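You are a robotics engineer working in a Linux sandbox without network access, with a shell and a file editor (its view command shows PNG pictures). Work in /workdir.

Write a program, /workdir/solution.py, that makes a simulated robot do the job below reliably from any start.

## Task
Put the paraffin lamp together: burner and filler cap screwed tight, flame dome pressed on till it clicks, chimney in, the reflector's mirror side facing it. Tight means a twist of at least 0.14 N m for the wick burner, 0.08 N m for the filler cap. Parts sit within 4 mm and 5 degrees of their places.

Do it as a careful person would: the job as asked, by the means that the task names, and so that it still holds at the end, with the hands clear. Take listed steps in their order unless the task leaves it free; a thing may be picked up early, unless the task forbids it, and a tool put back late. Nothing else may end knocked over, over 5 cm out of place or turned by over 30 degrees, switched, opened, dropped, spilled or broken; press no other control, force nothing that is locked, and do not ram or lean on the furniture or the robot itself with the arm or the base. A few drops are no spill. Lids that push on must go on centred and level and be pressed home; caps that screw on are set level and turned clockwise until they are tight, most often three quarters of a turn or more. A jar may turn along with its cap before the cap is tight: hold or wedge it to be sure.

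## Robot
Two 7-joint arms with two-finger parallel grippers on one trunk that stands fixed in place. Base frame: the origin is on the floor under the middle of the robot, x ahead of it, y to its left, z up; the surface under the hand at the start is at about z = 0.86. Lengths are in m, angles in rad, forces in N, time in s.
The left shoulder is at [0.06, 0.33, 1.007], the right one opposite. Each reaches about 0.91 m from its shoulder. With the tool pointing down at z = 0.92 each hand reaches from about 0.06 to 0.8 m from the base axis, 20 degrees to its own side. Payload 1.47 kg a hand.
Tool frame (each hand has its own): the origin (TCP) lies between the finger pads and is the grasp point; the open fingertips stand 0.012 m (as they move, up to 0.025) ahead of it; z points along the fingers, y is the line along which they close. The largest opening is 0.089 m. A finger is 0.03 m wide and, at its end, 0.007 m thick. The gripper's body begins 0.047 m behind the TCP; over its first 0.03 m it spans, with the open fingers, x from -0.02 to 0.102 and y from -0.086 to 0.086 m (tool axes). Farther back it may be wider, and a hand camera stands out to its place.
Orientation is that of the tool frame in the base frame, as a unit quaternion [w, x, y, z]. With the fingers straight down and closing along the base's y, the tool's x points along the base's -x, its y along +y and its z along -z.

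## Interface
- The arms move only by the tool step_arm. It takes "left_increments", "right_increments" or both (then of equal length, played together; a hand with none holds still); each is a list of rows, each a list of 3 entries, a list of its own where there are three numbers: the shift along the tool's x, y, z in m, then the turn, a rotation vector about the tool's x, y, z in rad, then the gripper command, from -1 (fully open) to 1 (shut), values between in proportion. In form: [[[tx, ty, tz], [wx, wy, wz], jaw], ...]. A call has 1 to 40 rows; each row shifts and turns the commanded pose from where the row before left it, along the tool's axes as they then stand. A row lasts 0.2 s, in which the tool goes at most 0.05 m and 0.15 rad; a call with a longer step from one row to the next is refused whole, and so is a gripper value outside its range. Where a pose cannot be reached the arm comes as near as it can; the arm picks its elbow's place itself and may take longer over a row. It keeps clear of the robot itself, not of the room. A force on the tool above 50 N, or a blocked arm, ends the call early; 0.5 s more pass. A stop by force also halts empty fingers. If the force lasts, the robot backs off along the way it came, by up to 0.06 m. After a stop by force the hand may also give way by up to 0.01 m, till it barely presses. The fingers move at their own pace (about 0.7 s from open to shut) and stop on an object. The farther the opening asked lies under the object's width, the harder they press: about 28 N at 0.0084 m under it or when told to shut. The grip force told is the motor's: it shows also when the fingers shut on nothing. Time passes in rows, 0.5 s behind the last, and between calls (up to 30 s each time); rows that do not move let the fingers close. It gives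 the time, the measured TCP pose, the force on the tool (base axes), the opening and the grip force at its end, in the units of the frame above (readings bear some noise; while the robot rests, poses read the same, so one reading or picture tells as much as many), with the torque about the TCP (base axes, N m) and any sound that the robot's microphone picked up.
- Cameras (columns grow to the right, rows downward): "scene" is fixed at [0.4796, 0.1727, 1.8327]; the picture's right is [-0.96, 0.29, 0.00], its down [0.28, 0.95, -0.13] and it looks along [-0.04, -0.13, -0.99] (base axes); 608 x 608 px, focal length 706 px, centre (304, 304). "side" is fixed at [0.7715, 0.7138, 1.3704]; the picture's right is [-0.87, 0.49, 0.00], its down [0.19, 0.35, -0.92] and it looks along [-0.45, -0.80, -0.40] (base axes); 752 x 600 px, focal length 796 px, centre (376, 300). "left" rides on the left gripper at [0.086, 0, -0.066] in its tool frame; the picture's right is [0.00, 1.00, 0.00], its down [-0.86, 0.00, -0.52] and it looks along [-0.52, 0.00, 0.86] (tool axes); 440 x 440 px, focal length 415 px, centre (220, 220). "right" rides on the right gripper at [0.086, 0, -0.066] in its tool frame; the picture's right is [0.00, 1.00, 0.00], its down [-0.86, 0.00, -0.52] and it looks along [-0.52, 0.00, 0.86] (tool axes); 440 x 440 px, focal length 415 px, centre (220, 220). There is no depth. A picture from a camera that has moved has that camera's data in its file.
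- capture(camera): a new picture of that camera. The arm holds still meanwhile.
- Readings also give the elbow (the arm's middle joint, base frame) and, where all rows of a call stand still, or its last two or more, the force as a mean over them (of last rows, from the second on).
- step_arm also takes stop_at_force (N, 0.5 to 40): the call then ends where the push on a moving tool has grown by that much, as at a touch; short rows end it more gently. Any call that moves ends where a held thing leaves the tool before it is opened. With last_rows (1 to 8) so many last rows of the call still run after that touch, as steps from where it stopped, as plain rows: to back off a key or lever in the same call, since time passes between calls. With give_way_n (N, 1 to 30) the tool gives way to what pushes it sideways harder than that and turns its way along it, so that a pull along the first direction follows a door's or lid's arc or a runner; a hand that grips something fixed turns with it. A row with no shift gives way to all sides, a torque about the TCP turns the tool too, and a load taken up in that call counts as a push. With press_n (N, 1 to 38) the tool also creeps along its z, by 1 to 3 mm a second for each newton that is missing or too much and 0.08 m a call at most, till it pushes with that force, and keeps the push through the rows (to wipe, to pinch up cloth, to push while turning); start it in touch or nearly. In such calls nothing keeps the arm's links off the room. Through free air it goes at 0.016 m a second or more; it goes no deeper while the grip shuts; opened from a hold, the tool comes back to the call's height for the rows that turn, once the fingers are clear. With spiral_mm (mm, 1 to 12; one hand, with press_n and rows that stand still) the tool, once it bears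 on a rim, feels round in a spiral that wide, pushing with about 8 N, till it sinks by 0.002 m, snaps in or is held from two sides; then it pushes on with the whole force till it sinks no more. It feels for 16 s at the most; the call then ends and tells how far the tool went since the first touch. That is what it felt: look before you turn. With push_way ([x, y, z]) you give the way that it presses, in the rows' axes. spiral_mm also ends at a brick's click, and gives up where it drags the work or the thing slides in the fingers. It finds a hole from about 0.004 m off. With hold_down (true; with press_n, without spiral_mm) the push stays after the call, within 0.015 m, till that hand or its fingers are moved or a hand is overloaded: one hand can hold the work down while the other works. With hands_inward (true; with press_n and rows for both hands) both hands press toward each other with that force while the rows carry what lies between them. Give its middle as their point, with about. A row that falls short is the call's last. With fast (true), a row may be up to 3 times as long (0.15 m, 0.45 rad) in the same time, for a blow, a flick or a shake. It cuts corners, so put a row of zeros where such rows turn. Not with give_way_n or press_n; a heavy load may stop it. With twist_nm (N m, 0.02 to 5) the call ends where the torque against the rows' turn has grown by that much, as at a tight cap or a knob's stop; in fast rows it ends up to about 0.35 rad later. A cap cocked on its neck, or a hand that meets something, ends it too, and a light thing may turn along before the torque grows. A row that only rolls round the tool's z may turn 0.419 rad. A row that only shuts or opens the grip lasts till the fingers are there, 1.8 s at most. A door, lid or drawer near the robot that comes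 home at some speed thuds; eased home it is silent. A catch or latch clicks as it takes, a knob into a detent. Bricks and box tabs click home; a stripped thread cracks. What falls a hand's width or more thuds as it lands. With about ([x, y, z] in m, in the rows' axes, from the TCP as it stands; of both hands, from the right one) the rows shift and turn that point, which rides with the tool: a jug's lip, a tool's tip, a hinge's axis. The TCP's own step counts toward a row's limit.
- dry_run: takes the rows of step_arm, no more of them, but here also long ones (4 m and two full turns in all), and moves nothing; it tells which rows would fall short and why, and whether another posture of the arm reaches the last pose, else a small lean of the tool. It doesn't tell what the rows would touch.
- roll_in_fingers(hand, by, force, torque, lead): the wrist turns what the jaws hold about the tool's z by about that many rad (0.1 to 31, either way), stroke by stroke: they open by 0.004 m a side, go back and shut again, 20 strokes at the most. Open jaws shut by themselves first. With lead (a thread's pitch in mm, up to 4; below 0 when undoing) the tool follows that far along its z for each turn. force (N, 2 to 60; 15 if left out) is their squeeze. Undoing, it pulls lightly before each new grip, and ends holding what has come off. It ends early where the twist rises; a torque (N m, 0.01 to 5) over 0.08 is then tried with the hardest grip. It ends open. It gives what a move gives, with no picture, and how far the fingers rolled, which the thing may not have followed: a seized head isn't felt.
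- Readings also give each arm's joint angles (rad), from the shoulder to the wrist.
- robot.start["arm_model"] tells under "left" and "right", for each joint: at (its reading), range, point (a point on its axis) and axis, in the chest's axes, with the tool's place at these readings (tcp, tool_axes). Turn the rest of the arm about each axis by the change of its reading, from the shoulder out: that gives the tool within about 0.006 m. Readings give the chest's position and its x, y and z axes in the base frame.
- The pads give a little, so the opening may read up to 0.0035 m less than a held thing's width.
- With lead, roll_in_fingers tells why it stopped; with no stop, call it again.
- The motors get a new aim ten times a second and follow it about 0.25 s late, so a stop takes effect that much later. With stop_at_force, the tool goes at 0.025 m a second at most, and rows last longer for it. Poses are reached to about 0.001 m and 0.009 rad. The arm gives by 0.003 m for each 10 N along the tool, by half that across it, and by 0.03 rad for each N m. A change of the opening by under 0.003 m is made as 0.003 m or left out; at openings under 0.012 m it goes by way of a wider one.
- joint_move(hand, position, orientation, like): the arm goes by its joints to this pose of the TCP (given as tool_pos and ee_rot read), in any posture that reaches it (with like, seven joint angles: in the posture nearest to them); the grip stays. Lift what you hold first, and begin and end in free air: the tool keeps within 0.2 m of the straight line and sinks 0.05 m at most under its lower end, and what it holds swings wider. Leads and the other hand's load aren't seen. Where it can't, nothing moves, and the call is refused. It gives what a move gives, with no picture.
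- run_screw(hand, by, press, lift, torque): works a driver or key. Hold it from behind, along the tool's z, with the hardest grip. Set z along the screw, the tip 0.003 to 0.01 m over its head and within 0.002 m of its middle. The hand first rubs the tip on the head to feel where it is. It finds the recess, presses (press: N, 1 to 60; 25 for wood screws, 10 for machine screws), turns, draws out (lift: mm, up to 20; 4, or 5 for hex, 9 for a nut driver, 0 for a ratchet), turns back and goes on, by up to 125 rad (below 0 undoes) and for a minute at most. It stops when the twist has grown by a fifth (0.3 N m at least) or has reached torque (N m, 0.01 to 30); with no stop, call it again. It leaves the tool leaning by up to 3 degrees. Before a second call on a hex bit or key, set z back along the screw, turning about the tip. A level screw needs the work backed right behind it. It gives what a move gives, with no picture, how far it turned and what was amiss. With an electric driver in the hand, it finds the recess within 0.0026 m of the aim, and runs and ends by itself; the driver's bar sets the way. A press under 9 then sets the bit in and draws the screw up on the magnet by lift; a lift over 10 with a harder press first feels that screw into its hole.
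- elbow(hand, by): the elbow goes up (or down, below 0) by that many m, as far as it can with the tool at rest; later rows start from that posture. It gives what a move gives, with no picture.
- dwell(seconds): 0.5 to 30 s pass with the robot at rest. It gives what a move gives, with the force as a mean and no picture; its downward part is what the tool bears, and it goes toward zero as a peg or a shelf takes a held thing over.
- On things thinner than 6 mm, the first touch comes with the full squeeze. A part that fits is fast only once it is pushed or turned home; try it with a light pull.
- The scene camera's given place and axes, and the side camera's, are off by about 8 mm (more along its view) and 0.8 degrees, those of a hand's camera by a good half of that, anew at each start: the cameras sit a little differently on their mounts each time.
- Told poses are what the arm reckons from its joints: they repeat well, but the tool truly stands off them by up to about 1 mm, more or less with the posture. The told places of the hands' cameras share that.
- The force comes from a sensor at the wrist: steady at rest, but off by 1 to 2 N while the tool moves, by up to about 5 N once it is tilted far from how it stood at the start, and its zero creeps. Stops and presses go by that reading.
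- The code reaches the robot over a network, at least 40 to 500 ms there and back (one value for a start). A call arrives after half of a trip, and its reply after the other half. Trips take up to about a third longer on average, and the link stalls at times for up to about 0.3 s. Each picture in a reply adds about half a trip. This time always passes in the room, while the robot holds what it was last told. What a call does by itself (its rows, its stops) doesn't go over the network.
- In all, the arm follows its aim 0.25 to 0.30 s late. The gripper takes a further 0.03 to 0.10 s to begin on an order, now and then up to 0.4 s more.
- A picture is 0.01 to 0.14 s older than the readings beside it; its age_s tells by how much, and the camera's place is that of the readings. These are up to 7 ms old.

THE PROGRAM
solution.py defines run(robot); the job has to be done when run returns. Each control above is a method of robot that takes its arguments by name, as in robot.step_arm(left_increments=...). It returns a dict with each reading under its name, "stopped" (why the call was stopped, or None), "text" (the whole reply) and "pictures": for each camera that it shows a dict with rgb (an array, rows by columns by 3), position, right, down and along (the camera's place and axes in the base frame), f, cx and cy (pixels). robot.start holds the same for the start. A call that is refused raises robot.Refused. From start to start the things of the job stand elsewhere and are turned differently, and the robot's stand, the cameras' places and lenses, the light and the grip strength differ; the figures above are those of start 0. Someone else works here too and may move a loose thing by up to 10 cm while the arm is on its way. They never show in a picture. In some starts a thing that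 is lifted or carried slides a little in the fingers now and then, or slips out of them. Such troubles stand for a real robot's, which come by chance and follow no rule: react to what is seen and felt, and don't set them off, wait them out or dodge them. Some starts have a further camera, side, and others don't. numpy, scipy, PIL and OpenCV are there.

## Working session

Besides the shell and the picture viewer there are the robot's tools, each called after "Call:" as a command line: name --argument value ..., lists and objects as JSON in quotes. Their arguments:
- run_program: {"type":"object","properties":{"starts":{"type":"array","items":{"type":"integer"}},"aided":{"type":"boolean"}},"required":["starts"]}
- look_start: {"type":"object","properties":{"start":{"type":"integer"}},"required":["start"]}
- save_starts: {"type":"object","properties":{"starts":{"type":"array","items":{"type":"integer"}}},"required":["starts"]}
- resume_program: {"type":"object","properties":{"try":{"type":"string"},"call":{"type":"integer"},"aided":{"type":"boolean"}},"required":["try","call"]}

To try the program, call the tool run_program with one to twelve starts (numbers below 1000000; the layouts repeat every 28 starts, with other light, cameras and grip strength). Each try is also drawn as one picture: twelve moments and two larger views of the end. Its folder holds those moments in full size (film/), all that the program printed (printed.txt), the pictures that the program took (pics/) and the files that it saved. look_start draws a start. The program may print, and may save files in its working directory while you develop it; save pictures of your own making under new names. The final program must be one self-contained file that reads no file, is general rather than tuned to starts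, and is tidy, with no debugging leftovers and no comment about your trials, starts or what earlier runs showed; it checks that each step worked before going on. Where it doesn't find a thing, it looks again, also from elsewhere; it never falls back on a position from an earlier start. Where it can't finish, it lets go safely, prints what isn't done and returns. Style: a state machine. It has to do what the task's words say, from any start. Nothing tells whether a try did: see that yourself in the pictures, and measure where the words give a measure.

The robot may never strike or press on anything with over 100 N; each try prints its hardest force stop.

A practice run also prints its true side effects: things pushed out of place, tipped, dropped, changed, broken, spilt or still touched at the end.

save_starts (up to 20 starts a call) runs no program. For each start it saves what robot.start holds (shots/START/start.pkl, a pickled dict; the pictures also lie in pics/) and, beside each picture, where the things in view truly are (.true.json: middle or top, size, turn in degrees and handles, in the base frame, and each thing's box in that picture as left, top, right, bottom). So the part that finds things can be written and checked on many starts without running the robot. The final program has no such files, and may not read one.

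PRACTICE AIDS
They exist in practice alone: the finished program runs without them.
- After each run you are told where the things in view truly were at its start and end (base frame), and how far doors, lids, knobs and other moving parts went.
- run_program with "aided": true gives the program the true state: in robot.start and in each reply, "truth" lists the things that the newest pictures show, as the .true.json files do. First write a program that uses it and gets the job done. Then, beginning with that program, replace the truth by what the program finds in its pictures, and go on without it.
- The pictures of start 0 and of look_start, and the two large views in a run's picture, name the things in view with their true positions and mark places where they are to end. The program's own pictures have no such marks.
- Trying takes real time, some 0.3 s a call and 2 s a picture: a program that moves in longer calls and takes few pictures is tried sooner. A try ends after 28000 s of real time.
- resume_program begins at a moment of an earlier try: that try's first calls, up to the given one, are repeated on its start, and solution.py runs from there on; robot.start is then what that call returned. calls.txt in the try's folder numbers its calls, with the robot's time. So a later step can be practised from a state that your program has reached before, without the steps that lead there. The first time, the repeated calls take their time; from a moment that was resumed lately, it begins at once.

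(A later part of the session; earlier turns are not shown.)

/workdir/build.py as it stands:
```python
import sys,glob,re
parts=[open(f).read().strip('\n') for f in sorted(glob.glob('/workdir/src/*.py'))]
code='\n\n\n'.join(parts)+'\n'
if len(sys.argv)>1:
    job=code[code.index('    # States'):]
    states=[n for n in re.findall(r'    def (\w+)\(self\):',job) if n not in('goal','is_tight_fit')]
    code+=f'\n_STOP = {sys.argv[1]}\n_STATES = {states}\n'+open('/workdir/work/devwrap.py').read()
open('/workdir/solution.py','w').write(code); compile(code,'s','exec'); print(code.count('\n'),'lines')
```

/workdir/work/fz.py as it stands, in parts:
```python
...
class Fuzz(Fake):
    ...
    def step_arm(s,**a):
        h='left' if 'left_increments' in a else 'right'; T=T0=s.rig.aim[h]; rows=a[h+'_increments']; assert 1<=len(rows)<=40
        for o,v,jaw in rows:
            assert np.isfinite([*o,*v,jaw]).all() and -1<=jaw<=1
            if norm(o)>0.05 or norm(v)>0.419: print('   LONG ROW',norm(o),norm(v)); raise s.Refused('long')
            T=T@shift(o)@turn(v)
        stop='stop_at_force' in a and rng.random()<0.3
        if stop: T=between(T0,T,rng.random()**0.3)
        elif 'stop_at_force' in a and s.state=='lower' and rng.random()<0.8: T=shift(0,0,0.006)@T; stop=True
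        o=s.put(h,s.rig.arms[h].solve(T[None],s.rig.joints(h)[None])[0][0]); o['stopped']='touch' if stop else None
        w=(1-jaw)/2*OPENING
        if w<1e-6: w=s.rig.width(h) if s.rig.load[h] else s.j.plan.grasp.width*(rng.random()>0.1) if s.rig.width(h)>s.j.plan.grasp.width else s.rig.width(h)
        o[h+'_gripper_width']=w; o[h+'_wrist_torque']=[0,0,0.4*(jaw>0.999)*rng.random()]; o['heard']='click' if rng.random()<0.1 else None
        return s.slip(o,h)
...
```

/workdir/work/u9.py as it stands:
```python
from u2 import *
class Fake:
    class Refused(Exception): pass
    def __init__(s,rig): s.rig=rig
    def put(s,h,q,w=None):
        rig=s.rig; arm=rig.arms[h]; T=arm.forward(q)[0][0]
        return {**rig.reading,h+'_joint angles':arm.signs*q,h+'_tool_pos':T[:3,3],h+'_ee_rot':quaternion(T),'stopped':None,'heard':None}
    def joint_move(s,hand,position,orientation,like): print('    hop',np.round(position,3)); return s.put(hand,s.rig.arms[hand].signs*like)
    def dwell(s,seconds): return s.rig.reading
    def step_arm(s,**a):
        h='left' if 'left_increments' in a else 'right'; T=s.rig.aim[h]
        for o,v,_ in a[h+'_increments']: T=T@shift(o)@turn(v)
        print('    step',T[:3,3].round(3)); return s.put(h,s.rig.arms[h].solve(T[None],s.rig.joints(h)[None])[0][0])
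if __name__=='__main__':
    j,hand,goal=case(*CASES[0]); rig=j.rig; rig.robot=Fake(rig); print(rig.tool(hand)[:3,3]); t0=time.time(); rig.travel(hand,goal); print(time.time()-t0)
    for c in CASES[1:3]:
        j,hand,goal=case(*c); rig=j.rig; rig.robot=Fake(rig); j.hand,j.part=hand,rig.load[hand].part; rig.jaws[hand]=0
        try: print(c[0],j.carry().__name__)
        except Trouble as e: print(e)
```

```bash
cd /workdir; sleep 500; cat work/fz1.txt; python build.py "{}"
```

```text
== 022_120
Setback: the wick burner does not get tight.
Setback: the wick burner does not get tight.
Setback: the wick burner does not get tight.
Setback: the hand met something on its way to the wick burner.
Setback: the wick burner does not get tight.
Setback: the wick burner does not get tight.
Setback: the wick burner does not get tight.
Setback: the wick burner does not get tight.
Setback: the left arm was stopped: blocked.
Setback: the right arm was stopped: blocked.
Setback: the filler cap does not get tight.
Setback: the filler cap does not get tight.
Setback: the filler cap does not get tight.
Setback: the hand met something on its way to the filler cap.
Setback: the filler cap does not get tight.
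Setback: the filler cap does not get tight.
Setback: the hand met something on its way to the filler cap.
Setback: the hand met something on its way to the reflector.
Setback: the left arm was stopped: blocked.
Setback: tank.
Setback: the right arm was stopped: blocked.
Setback: the hand met something on its way to the reflector.
Setback: the reflector has been moved.
Setback: the hand met something on its way to the reflector.
Not done: wick burner, filler cap, flame dome, chimney.
END 129 states [] 70 s
== 022_123
Setback: the hand met something on its way to the wick burner.
Setback: the right arm was stopped: blocked.
Setback: the hand met something on its way to the wick burner.
Setback: the fingers missed the wick burner.
Setback: the hand met something on its way to the wick burner.
Setback: the hand met something on its way to the wick burner.
Setback: the wick burner does not get tight.
Setback: the hand met something on its way to the wick burner.
Setback: the hand met something on its way to the wick burner.
Setback: the hand met something on its way to the filler cap.
Setback: the filler cap slipped out.
Setback: the fingers missed the filler cap.
Setback: the hand met something on its way to the filler cap.
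Setback: the filler cap slipped out.
Setback: the right arm was stopped: blocked.
Setback: the hand met something on its way to the filler cap.
Setback: the fingers missed the filler cap.
Setback: the hand met something on its way to the reflector.
Setback: the hand met something on its way to the reflector.
Setback: the hand met something on its way to the reflector.
Not done: wick burner, filler cap, flame dome, chimney.
END 109 states [] 174 s
== 022_124
Setback: the hand met something on its way to the wick burner.
Setback: the hand met something on its way to the wick burner.
Setback: the hand met something on its way to the wick burner.
Setback: the wick burner does not get tight.
Setback: the hand met something on its way to the wick burner.
Setback: tank.
Setback: the wick burner does not get tight.
Setback: the wick burner does not get tight.
Setback: the wick burner does not get tight.
Setback: the filler cap has been moved.
Setback: the hand met something on its way to the filler cap.
Setback: the hand met something on its way to the filler cap.
Setback: the hand met something on its way to the filler cap.
Setback: the left arm was stopped: blocked.
Setback: tank.
Not done: wick burner, filler cap, flame dome, chimney.
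END 93 states [] 78 s
== 022_126
Setback: not made out.
Setback: the wick burner slipped out.
Setback: the left arm was stopped: blocked.
Setback: the wick burner slipped out.
Setback: the wick burner slipped out.
Setback: the wick burner does not get tight.
Setback: the wick burner does not get tight.
Setback: the filler cap does not get tight.
Setback: the hand met something on its way to the filler cap.
Setback: the filler cap does not get tight.
Setback: the filler cap does not get tight.
Setback: the filler cap does not get tight.
Setback: the filler cap does not get tight.
Setback: the filler cap does not get tight.
Setback: the hand met something on its way to the filler cap.
Setback: the filler cap does not get tight.
Setback: the hand met something on its way to the reflector.
Setback: the fingers missed the reflector.
Setback: the reflector has been moved.
Setback: the reflector slipped out.
Setback: the reflector does not sit right.
Setback: the hand met something on its way to the reflector.
Setback: the fingers missed the reflector.
Not done: wick burner, filler cap, flame dome, chimney.
END 145 states [] 64 s
== 022_119
Setback: the hand met something on its way to the wick burner.
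Setback: the hand met something on its way to the wick burner.
Setback: the wick burner does not get tight.
Setback: the wick burner does not get tight.
Setback: the wick burner does not get tight.
Setback: the wick burner does not get tight.
Setback: the wick burner does not get tight.
Setback: the wick burner does not get tight.
Setback: the wick burner does not get tight.
Setback: the filler cap does not get tight.
Setback: the hand met something on its way to the filler cap.
Setback: the filler cap does not get tight.
Setback: the filler cap does not get tight.
Setback: the filler cap does not get tight.
Setback: the filler cap does not get tight.
Setback: the filler cap does not get tight.
Setback: the filler cap does not get tight.
Setback: the filler cap does not get tight.
Setback: the right arm was stopped: blocked.
Setback: not made out.
Setback: tank.
Setback: the reflector has been moved.
Setback: the hand met something on its way to the reflector.
Not done: wick burner, filler cap, flame dome, chimney.
END 122 states [] 16 s
== 022_118
Setback: the fingers missed the wick burner.
Setback: the wick burner does not get tight.
Setback: the wick burner does not get tight.
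Setback: the left arm was stopped: blocked.
Setback: the hand met something on its way to the wick burner.
Setback: the wick burner does not get tight.
Setback: the wick burner does not get tight.
Setback: the wick burner does not get tight.
Setback: the wick burner does not get tight.
Setback: the hand met something on its way to the filler cap.
Setback: the hand met something on its way to the filler cap.
Setback: the left arm was stopped: blocked.
Setback: the filler cap has been moved.
Setback: the filler cap does not get tight.
Setback: the hand met something on its way to the filler cap.
Setback: the filler cap does not get tight.
Setback: the filler cap does not get tight.
Not done: wick burner, filler cap, flame dome, chimney.
END 96 states [] 75 s
== 022_125
Setback: the hand met something on its way to the wick burner.
Setback: the fingers missed the wick burner.
Setback: the wick burner does not get tight.
Setback: the wick burner does not get tight.
Setback: the hand met something on its way to the wick burner.
Setback: the wick burner does not get tight.
Setback: the hand met something on its way to the wick burner.
Setback: the wick burner does not get tight.
Setback: the filler cap does not get tight.
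Setback: the filler cap does not get tight.
Setback: the filler cap does not get tight.
Setback: the filler cap does not get tight.
Setback: the filler cap does not get tight.
Setback: the filler cap does not get tight.
Setback: the filler cap does not get tight.
Setback: the filler cap does not get tight.
Setback: the hand met something on its way to the filler cap.
Setback: the hand met something on its way to the reflector.
Not done: wick burner, filler cap, flame dome, chimney.
END 104 states [] 83 s
== 022_116
2233 lines
```

```bash
cd /workdir/work; export OMP_NUM_THREADS=1; pkill -f fz.py; sed -i "s/stop='stop_at_force' in a and rng.random()<0.3/stop=('stop_at_force' in a and rng.random()<0.12) or ('twist_nm' in a and rng.random()<0.5)/" fz.py; (timeout 5000 nice python fz.py 2 > fz1.txt 2>&1 &)
```

```text
(no output)
```

Call:
run_program --starts '[115,116,122,123,127,128,129,130,131,132,133,134]'

```text
start 115: the program ran to its end; ended at 1302 s after 526 calls; force stops 0; side effects: none; picture: runs/023_start115/film.png
truly, at the start (base frame, m): lamp chimney middle [0.809, 0.004, 0.887], turned 132.0 degrees; lamp reflector middle [0.645, 0.23, 0.95], turned -90.0 degrees; filler cap middle [0.691, -0.062, 0.881], turned 111.0 degrees; wick burner middle [0.545, -0.17, 0.892], turned 141.0 degrees; flame dome middle [0.642, -0.227, 0.877], turned 167.0 degrees; lamp tank middle [0.547, 0.075, 0.913], turned -90.0 degrees; lamp board middle [0.572, 0.075, 0.88], turned -90.0 degrees
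truly, at the end (base frame, m): lamp chimney middle [0.548, 0.075, 1.04], turned -76.0 degrees; lamp reflector middle [0.603, 0.074, 1.004], turned -91.0 degrees; filler cap middle [0.546, 0.017, 0.936], turned 1.0 degrees; wick burner middle [0.547, 0.077, 0.954], turned -158.0 degrees; flame dome middle [0.548, 0.075, 0.973], turned 89.0 degrees
truly, parts that move: nut cracker lever turns from -75 (shut) to 4 (open) degrees: -75 at the start, -75 to -75 on the way, -75 at the end; soda maker head turns from 0 (shut) to 80 (open) degrees: 80 at the start, 80 to 80 on the way, 80 at the end; pressing cup slides from 0 (shut) to 82 (open) mm: -0 at the start, -0 to -0 on the way, -0 at the end; citrus press lever turns from 0 (shut) to 100 (open) degrees: -0 at the start, -0 to -0 on the way, -0 at the end; filter tap turns from 0 (shut) to 90 (open) degrees: 0 at the start, 0 to 0 on the way, 0 at the end
Setback: the wick burner slipped out.
Setback: the chimney slipped out.
The lamp is together.

start 116: the program ran to its end; ended at 1043 s after 480 calls; force stops 0; side effects: none; picture: runs/023_start116/film.png
truly, at the start (base frame, m): lamp chimney middle [0.459, -0.178, 0.954], turned -5.0 degrees; lamp reflector middle [0.645, 0.13, 0.95], turned -90.0 degrees; filler cap middle [0.485, 0.112, 0.881], turned -13.0 degrees; wick burner middle [0.716, -0.122, 0.892], turned -7.0 degrees; flame dome middle [0.708, -0.215, 0.881], turned 19.0 degrees; lamp tank middle [0.547, -0.025, 0.913], turned -90.0 degrees; lamp board middle [0.572, -0.025, 0.88], turned -90.0 degrees
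truly, at the end (base frame, m): lamp chimney middle [0.551, -0.023, 1.04], turned 47.0 degrees; lamp reflector middle [0.605, -0.023, 1.004], turned -90.0 degrees; filler cap middle [0.55, -0.081, 0.937], turned 49.0 degrees; wick burner middle [0.547, -0.024, 0.954], turned -67.0 degrees; flame dome middle [0.55, -0.023, 0.973], turned -62.0 degrees
truly, parts that move: nut cracker lever turns from -75 (shut) to 4 (open) degrees: -75 at the start, -75 to -75 on the way, -75 at the end
The lamp is together.

start 122: the program ran to its end; ended at 956 s after 455 calls; force stops 0; side effects: none; picture: runs/023_start122/film.png
truly, at the start (base frame, m): lamp chimney middle [0.628, 0.12, 0.954], turned 112.0 degrees; lamp reflector middle [0.695, 0.13, 0.95], turned -90.0 degrees; filler cap middle [0.717, -0.266, 0.869], turned 88.0 degrees; wick burner middle [0.458, -0.151, 0.889], turned 79.0 degrees; flame dome middle [0.602, -0.308, 0.875], turned 118.0 degrees; coffee caddy middle [0.665, 0.52, 0.903], turned -90.0 degrees
truly, at the end (base frame, m): lamp chimney middle [0.598, -0.025, 1.04], turned 72.0 degrees; lamp reflector middle [0.653, -0.026, 1.004], turned -91.0 degrees; filler cap middle [0.597, -0.083, 0.937], turned 93.0 degrees; wick burner middle [0.596, -0.027, 0.954], turned -47.0 degrees; flame dome middle [0.598, -0.025, 0.973], turned 145.0 degrees
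truly, parts that move: nut cracker lever turns from -75 (shut) to 4 (open) degrees: -75 at the start, -75 to -75 on the way, -75 at the end; pressing cup slides from 0 (shut) to 82 (open) mm: -0 at the start, -0 to -0 on the way, -0 at the end; filter tap turns from 0 (shut) to 90 (open) degrees: 0 at the start, 0 to 0 on the way, 0 at the end
The lamp is together.

start 123: the program ran to its end; ended at 1006 s after 445 calls; force stops 0; side effects: none; picture: runs/023_start123/film.png
truly, at the start (base frame, m): lamp chimney middle [0.495, 0.241, 0.954], turned -166.0 degrees; lamp reflector middle [0.595, 0.18, 0.95], turned -90.0 degrees; filler cap middle [0.628, 0.043, 0.881], turned 127.0 degrees; wick burner middle [0.638, -0.17, 0.898], turned -41.0 degrees; flame dome middle [0.358, -0.217, 0.875], turned 72.0 degrees; lamp tank middle [0.497, 0.025, 0.913], turned -90.0 degrees; lamp board middle [0.522, 0.025, 0.88], turned -90.0 degrees; soda bottle middle [0.76, -0.15, 0.96], turned -90.0 degrees; wiping cloth middle [0.493, -0.433, 0.863], its own corners [[0.415, -0.349, 0.866], [0.41, -0.506, 0.863], [0.567, -0.513, 0.865], [0.572, -0.356, 0.863]], 100% lying open; mug middle [0.636, -0.397, 0.906], turned -70.0 degrees
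truly, at the end (base frame, m): lamp chimney middle [0.498, 0.023, 1.04], turned 150.0 degrees; lamp reflector middle [0.553, 0.022, 1.004], turned -90.0 degrees; filler cap middle [0.497, -0.035, 0.936], turned 31.0 degrees; wick burner middle [0.498, 0.021, 0.954], turned 8.0 degrees; flame dome middle [0.498, 0.023, 0.973], turned -120.0 degrees
truly, parts that move: nut cracker lever turns from -75 (shut) to 4 (open) degrees: -75 at the start, -75 to -75 on the way, -75 at the end; soda maker head turns from 0 (shut) to 80 (open) degrees: 80 at the start, 80 to 80 on the way, 80 at the end; gas button slides from 0 (shut) to 5 (open) mm: -0 at the start, -0 to -0 on the way, -0 at the end
The lamp is together.

start 127: the program ran to its end; ended at 904 s after 415 calls; force stops 0; side effects: none; picture: runs/023_start127/film.png
truly, at the start (base frame, m): lamp chimney middle [0.273, 0.188, 0.887], turned -73.0 degrees; lamp reflector middle [0.595, 0.18, 0.95], turned -90.0 degrees; filler cap middle [0.546, 0.216, 0.881], turned 78.0 degrees; wick burner middle [0.661, -0.05, 0.893], turned -102.0 degrees; flame dome middle [0.498, -0.192, 0.887], turned 74.0 degrees; lamp tank middle [0.497, 0.025, 0.913], turned -90.0 degrees; lamp board middle [0.522, 0.025, 0.88], turned -90.0 degrees; orange half middle [0.636, 0.39, 0.891], turned -90.0 degrees; soda bottle middle [0.76, -0.15, 0.96], turned -90.0 degrees
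truly, at the end (base frame, m): lamp chimney middle [0.498, 0.025, 1.04], turned 22.0 degrees; lamp reflector middle [0.554, 0.024, 1.004], turned -91.0 degrees; filler cap middle [0.498, -0.033, 0.936], turned -11.0 degrees; wick burner middle [0.496, 0.024, 0.954], turned -75.0 degrees; flame dome middle [0.499, 0.025, 0.973], turned 147.0 degrees
truly, parts that move: nut cracker lever turns from -75 (shut) to 4 (open) degrees: -75 at the start, -75 to -75 on the way, -75 at the end; soda maker head turns from 0 (shut) to 80 (open) degrees: 80 at the start, 80 to 80 on the way, 80 at the end
The lamp is together.

start 128: the program ran to its end; ended at 1294 s after 501 calls; force stops 0; side effects: none; picture: runs/023_start128/film.png
truly, at the start (base frame, m): lamp chimney middle [0.512, 0.123, 0.954], turned -38.0 degrees; lamp reflector middle [0.695, 0.13, 0.95], turned -90.0 degrees; filler cap middle [0.545, -0.293, 0.869], turned -12.0 degrees; wick burner middle [0.73, -0.201, 0.898], turned -145.0 degrees; flame dome middle [0.483, 0.007, 0.875], turned -75.0 degrees; lamp tank middle [0.597, -0.025, 0.913], turned -90.0 degrees; lamp board middle [0.622, -0.025, 0.88], turned -90.0 degrees
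truly, at the end (base frame, m): lamp chimney middle [0.598, -0.025, 1.04], turned -14.0 degrees; lamp reflector middle [0.653, -0.027, 1.004], turned -91.0 degrees; filler cap middle [0.597, -0.083, 0.936], turned 14.0 degrees; wick burner middle [0.596, -0.023, 0.954], turned -146.0 degrees; flame dome middle [0.598, -0.025, 0.973], turned 134.0 degrees
truly, parts that move: nut cracker lever turns from -75 (shut) to 4 (open) degrees: -75 at the start, -75 to -75 on the way, -75 at the end; filter tap turns from 0 (shut) to 90 (open) degrees: 0 at the start, 0 to 0 on the way, 0 at the end; pressing cup slides from 0 (shut) to 82 (open) mm: -0 at the start, -0 to -0 on the way, -0 at the end
Setback: the filler cap slipped out.
The lamp is together.

start 129: the program ran to its end; ended at 857 s after 394 calls; force stops 0; side effects: none; picture: runs/023_start129/film.png
truly, at the start (base frame, m): lamp chimney middle [0.565, 0.277, 0.954], turned -177.0 degrees; lamp reflector middle [0.645, 0.28, 0.95], turned -90.0 degrees; filler cap middle [0.671, 0.142, 0.881], turned 76.0 degrees; wick burner middle [0.542, -0.09, 0.898], turned 68.0 degrees; flame dome middle [0.709, 0.059, 0.881], turned -170.0 degrees; lamp tank middle [0.547, 0.125, 0.913], turned -90.0 degrees; lamp board middle [0.572, 0.125, 0.88], turned -90.0 degrees
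truly, at the end (base frame, m): lamp chimney middle [0.548, 0.123, 1.04], turned 123.0 degrees; lamp reflector middle [0.603, 0.124, 1.004], turned -90.0 degrees; filler cap middle [0.548, 0.065, 0.936], turned -30.0 degrees; wick burner middle [0.55, 0.123, 0.954], turned 84.0 degrees; flame dome middle [0.548, 0.123, 0.973], turned 176.0 degrees
truly, parts that move: filter tap turns from 0 (shut) to 90 (open) degrees: 0 at the start, 0 to 0 on the way, 0 at the end; nut cracker lever turns from -75 (shut) to 4 (open) degrees: -75 at the start, -75 to -75 on the way, -75 at the end; pressing cup slides from 0 (shut) to 82 (open) mm: -0 at the start, -0 to -0 on the way, -0 at the end
The lamp is together.

start 130: the program ran to its end; ended at 981 s after 464 calls; force stops 0; side effects: none; picture: runs/023_start130/film.png
truly, at the start (base frame, m): lamp chimney middle [0.829, 0.314, 0.889], turned -81.0 degrees; lamp reflector middle [0.645, 0.23, 0.95], turned -90.0 degrees; filler cap middle [0.438, -0.091, 0.874], turned 0.0 degrees; wick burner middle [0.622, -0.184, 0.889], turned 176.0 degrees; flame dome middle [0.446, -0.15, 0.881], turned 66.0 degrees; coffee caddy middle [0.615, 0.62, 0.903], turned -90.0 degrees; lamp tank middle [0.547, 0.075, 0.913], turned -90.0 degrees
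truly, at the end (base frame, m): lamp chimney middle [0.548, 0.074, 1.04], turned -75.0 degrees; lamp reflector middle [0.603, 0.073, 1.004], turned -90.0 degrees; filler cap middle [0.548, 0.015, 0.936], turned -89.0 degrees; wick burner middle [0.546, 0.075, 0.954], turned -124.0 degrees; flame dome middle [0.548, 0.073, 0.973], turned -136.0 degrees
truly, parts that move: nut cracker lever turns from -75 (shut) to 4 (open) degrees: -75 at the start, -75 to -75 on the way, -75 at the end; filter tap turns from 0 (shut) to 90 (open) degrees: 0 at the start, 0 to 0 on the way, 0 at the end; soda maker head turns from 0 (shut) to 80 (open) degrees: 80 at the start, 80 to 80 on the way, 80 at the end; pressing cup slides from 0 (shut) to 82 (open) mm: -0 at the start, -0 to -0 on the way, -0 at the end
Setback: the reflector has been moved.
The lamp is together.

start 131: the program ran to its end; ended at 1048 s after 492 calls; force stops 0; side effects: none; picture: runs/023_start131/film.png
truly, at the start (base frame, m): lamp chimney middle [0.531, 0.169, 0.954], turned 6.0 degrees; lamp reflector middle [0.645, 0.13, 0.95], turned -90.0 degrees; filler cap middle [0.592, -0.258, 0.875], turned -104.0 degrees; wick burner middle [0.717, -0.139, 0.892], turned 6.0 degrees; flame dome middle [0.684, -0.205, 0.887], turned -78.0 degrees; coffee caddy middle [0.615, 0.52, 0.903], turned -90.0 degrees; lamp tank middle [0.547, -0.025, 0.913], turned -90.0 degrees; lamp board middle [0.572, -0.025, 0.88], turned -90.0 degrees; orange half middle [0.687, 0.34, 0.891], turned -90.0 degrees
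truly, at the end (base frame, m): lamp chimney middle [0.549, -0.025, 1.04], turned -38.0 degrees; lamp reflector middle [0.604, -0.025, 1.004], turned -90.0 degrees; filler cap middle [0.548, -0.082, 0.936], turned 48.0 degrees; wick burner middle [0.546, -0.023, 0.954], turned -117.0 degrees; flame dome middle [0.548, -0.024, 0.973], turned 57.0 degrees
truly, parts that move: nut cracker lever turns from -75 (shut) to 4 (open) degrees: -75 at the start, -75 to -75 on the way, -75 at the end; filter tap turns from 0 (shut) to 90 (open) degrees: 0 at the start, 0 to 0 on the way, 0 at the end; soda maker head turns from 0 (shut) to 80 (open) degrees: 80 at the start, 80 to 80 on the way, 80 at the end; pressing cup slides from 0 (shut) to 82 (open) mm: -0 at the start, -0 to -0 on the way, -0 at the end
Setback: the wick burner has been moved.
Setback: the reflector has been moved.
The lamp is together.

start 132: the program ran to its end; ended at 1000 s after 455 calls; force stops 0; side effects: none; picture: runs/023_start132/film.png
truly, at the start (base frame, m): lamp chimney middle [0.618, 0.204, 0.954], turned 105.0 degrees; lamp reflector middle [0.695, 0.23, 0.95], turned -90.0 degrees; filler cap middle [0.489, -0.05, 0.875], turned -103.0 degrees; wick burner middle [0.624, -0.168, 0.886], turned -97.0 degrees; flame dome middle [0.697, -0.108, 0.887], turned -113.0 degrees; lamp tank middle [0.597, 0.075, 0.913], turned -90.0 degrees; lamp board middle [0.622, 0.075, 0.88], turned -90.0 degrees
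truly, at the end (base frame, m): lamp chimney middle [0.6, 0.074, 1.04], turned 29.0 degrees; lamp reflector middle [0.654, 0.074, 1.004], turned -90.0 degrees; filler cap middle [0.599, 0.016, 0.936], turned 164.0 degrees; wick burner middle [0.599, 0.071, 0.954], turned -3.0 degrees; flame dome middle [0.599, 0.074, 0.973], turned -127.0 degrees
truly, parts that move: nut cracker lever turns from -75 (shut) to 4 (open) degrees: -75 at the start, -75 to -75 on the way, -75 at the end
Setback: the wick burner has been moved.
Setback: the reflector slipped out.
The lamp is together.

start 133: the program ran to its end; ended at 1243 s after 567 calls; force stops 0; side effects: none; picture: runs/023_start133/film.png
truly, at the start (base frame, m): lamp chimney middle [0.627, 0.344, 0.887], turned -175.0 degrees; lamp reflector middle [0.695, 0.13, 0.95], turned -90.0 degrees; filler cap middle [0.524, -0.269, 0.869], turned -128.0 degrees; wick burner middle [0.723, -0.279, 0.886], turned -16.0 degrees; flame dome middle [0.571, -0.305, 0.875], turned 116.0 degrees; lamp tank middle [0.597, -0.025, 0.913], turned -90.0 degrees; lamp board middle [0.622, -0.025, 0.88], turned -90.0 degrees; middle table drawer middle [0.45, -0.1, 0.753], slid to 0.0 (shut 0.0, open 0.312)
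truly, at the end (base frame, m): lamp chimney middle [0.597, -0.026, 1.04], turned 80.0 degrees; lamp reflector middle [0.653, -0.027, 1.004], turned -91.0 degrees; filler cap middle [0.597, -0.084, 0.936], turned -150.0 degrees; wick burner middle [0.599, -0.028, 0.954], turned 25.0 degrees; flame dome middle [0.598, -0.026, 0.973], turned -137.0 degrees
truly, parts that move: middle table drawer slides from 0 (shut) to 312 (open) mm: 0 at the start, 0 to 0 on the way, 0 at the end; nut cracker lever turns from -75 (shut) to 4 (open) degrees: -75 at the start, -75 to -75 on the way, -75 at the end; pressing cup slides from 0 (shut) to 82 (open) mm: -0 at the start, -0 to -0 on the way, -0 at the end; left table drawer slides from 0 (shut) to 312 (open) mm: 0 at the start, 0 to 0 on the way, 0 at the end; citrus press lever turns from 0 (shut) to 100 (open) degrees: -0 at the start, -0 to -0 on the way, -0 at the end
Setback: the fingers missed the wick burner.
Setback: the reflector has been moved.
The lamp is together.

start 134: the program ran to its end; ended at 840 s after 409 calls; force stops 0; side effects: none; picture: runs/023_start134/film.png
truly, at the start (base frame, m): lamp chimney middle [0.513, 0.318, 0.887], turned -4.0 degrees; lamp reflector middle [0.695, 0.13, 0.95], turned -90.0 degrees; filler cap middle [0.578, 0.084, 0.881], turned 167.0 degrees; wick burner middle [0.515, -0.213, 0.898], turned 40.0 degrees; flame dome middle [0.605, -0.23, 0.887], turned 70.0 degrees; lamp tank middle [0.597, -0.025, 0.913], turned -90.0 degrees
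truly, at the end (base frame, m): lamp chimney middle [0.597, -0.024, 1.04], turned -18.0 degrees; lamp reflector middle [0.653, -0.026, 1.004], turned -91.0 degrees; filler cap middle [0.597, -0.083, 0.936], turned 170.0 degrees; wick burner middle [0.597, -0.027, 0.954], turned -15.0 degrees; flame dome middle [0.598, -0.025, 0.973], turned 142.0 degrees
truly, parts that move: nut cracker lever turns from -75 (shut) to 4 (open) degrees: -75 at the start, -75 to -75 on the way, -75 at the end; filter tap turns from 0 (shut) to 90 (open) degrees: 0 at the start, 0 to 0 on the way, 0 at the end
The lamp is together.
```

```bash
cd /workdir && grep -c . work/fz1.txt; grep -A12 Traceback work/fz1.txt | head -80; tail -20 work/fz1.txt; awk 'length>120 {print FILENAME": "FNR": "length}' src/*.py; wc -l src/*.py; ps aux | grep python | head
```

```text
239
Traceback (most recent call last):
  File "/workdir/work/fz.py", line 53, in <module>
    try: j.run()
         ~~~~~^^
  File "<string>", line 1839, in run
  File "/workdir/work/fz.py", line 50, in g
    def g(f=getattr(j,name),name=name): F.state=name; trace.append(name); return f()
                                                                                 ~^^
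  File "<string>", line 1902, in survey
  File "/workdir/work/fz.py", line 41, in survey
    if p.pose is None and rng.random()<0.9: p.pose=homes[p] if rng.random()<0.5 else shift(b.free_spots(p)[0])@p.steady[rng.integers(len(p.steady))]
                                                                                           ~~~~~~~~~~~~~~~^^^
IndexError: list index out of range
Setback: the hand met something on its way to the filler cap.
Setback: the hand met something on its way to the filler cap.
Setback: the filler cap has been moved.
Setback: the chimney does not sit right.
Setback: not made out.
Setback: the reflector has been moved.
Setback: the fingers missed the reflector.
Setback: the fingers missed the reflector.
Setback: the reflector does not sit right.
Setback: the reflector has been moved.
Setback: the fingers missed the reflector.
Setback: the right arm was stopped: blocked.
Not done: reflector.
END 133 states [] 126 s
== 022_120
Setback: the wick burner does not sit right.
Setback: the flame dome does not sit right.
The lamp is together.
END 63 states [] 24 s
== 022_122
src/50_rig.py: 183: 121
   249 src/10_geometry.py
   118 src/15_gripper.py
   186 src/20_shapes.py
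    99 src/30_bench.py
   182 src/40_vision.py
    42 src/42_colours.py
    95 src/45_search.py
   374 src/50_rig.py
   310 src/55_eyes.py
   141 src/60_planner.py
   328 src/70_job.py
  2124 total
agent     5612  0.0  0.0   7696  3168 ?        S    03:21   0:00 timeout 5000 nice python fz.py 2
agent     6039  0.0  0.0   4320  2668 ?        S    03:57   0:00 grep python
```

```bash
cd /workdir && cat build.py && ls src work/bak
```

```text
import sys,glob,re
parts=[open(f).read().strip('\n') for f in sorted(glob.glob('/workdir/src/*.py'))]
code='\n\n\n'.join(parts)+'\n'
if len(sys.argv)>1:
    job=code[code.index('    # States'):]
    states=[n for n in re.findall(r'    def (\w+)\(self\):',job) if n not in('goal','is_tight_fit')]
    code+=f'\n_STOP = {sys.argv[1]}\n_STATES = {states}\n'+open('/workdir/work/devwrap.py').read()
open('/workdir/solution.py','w').write(code); compile(code,'s','exec'); print(code.count('\n'),'lines')
src:
10_geometry.py
15_gripper.py
20_shapes.py
30_bench.py
40_vision.py
42_colours.py
45_search.py
50_rig.py
55_eyes.py
60_planner.py
70_job.py

work/bak:
src1
src2
src3
src4
src5
src6
src7
src8
src9
```

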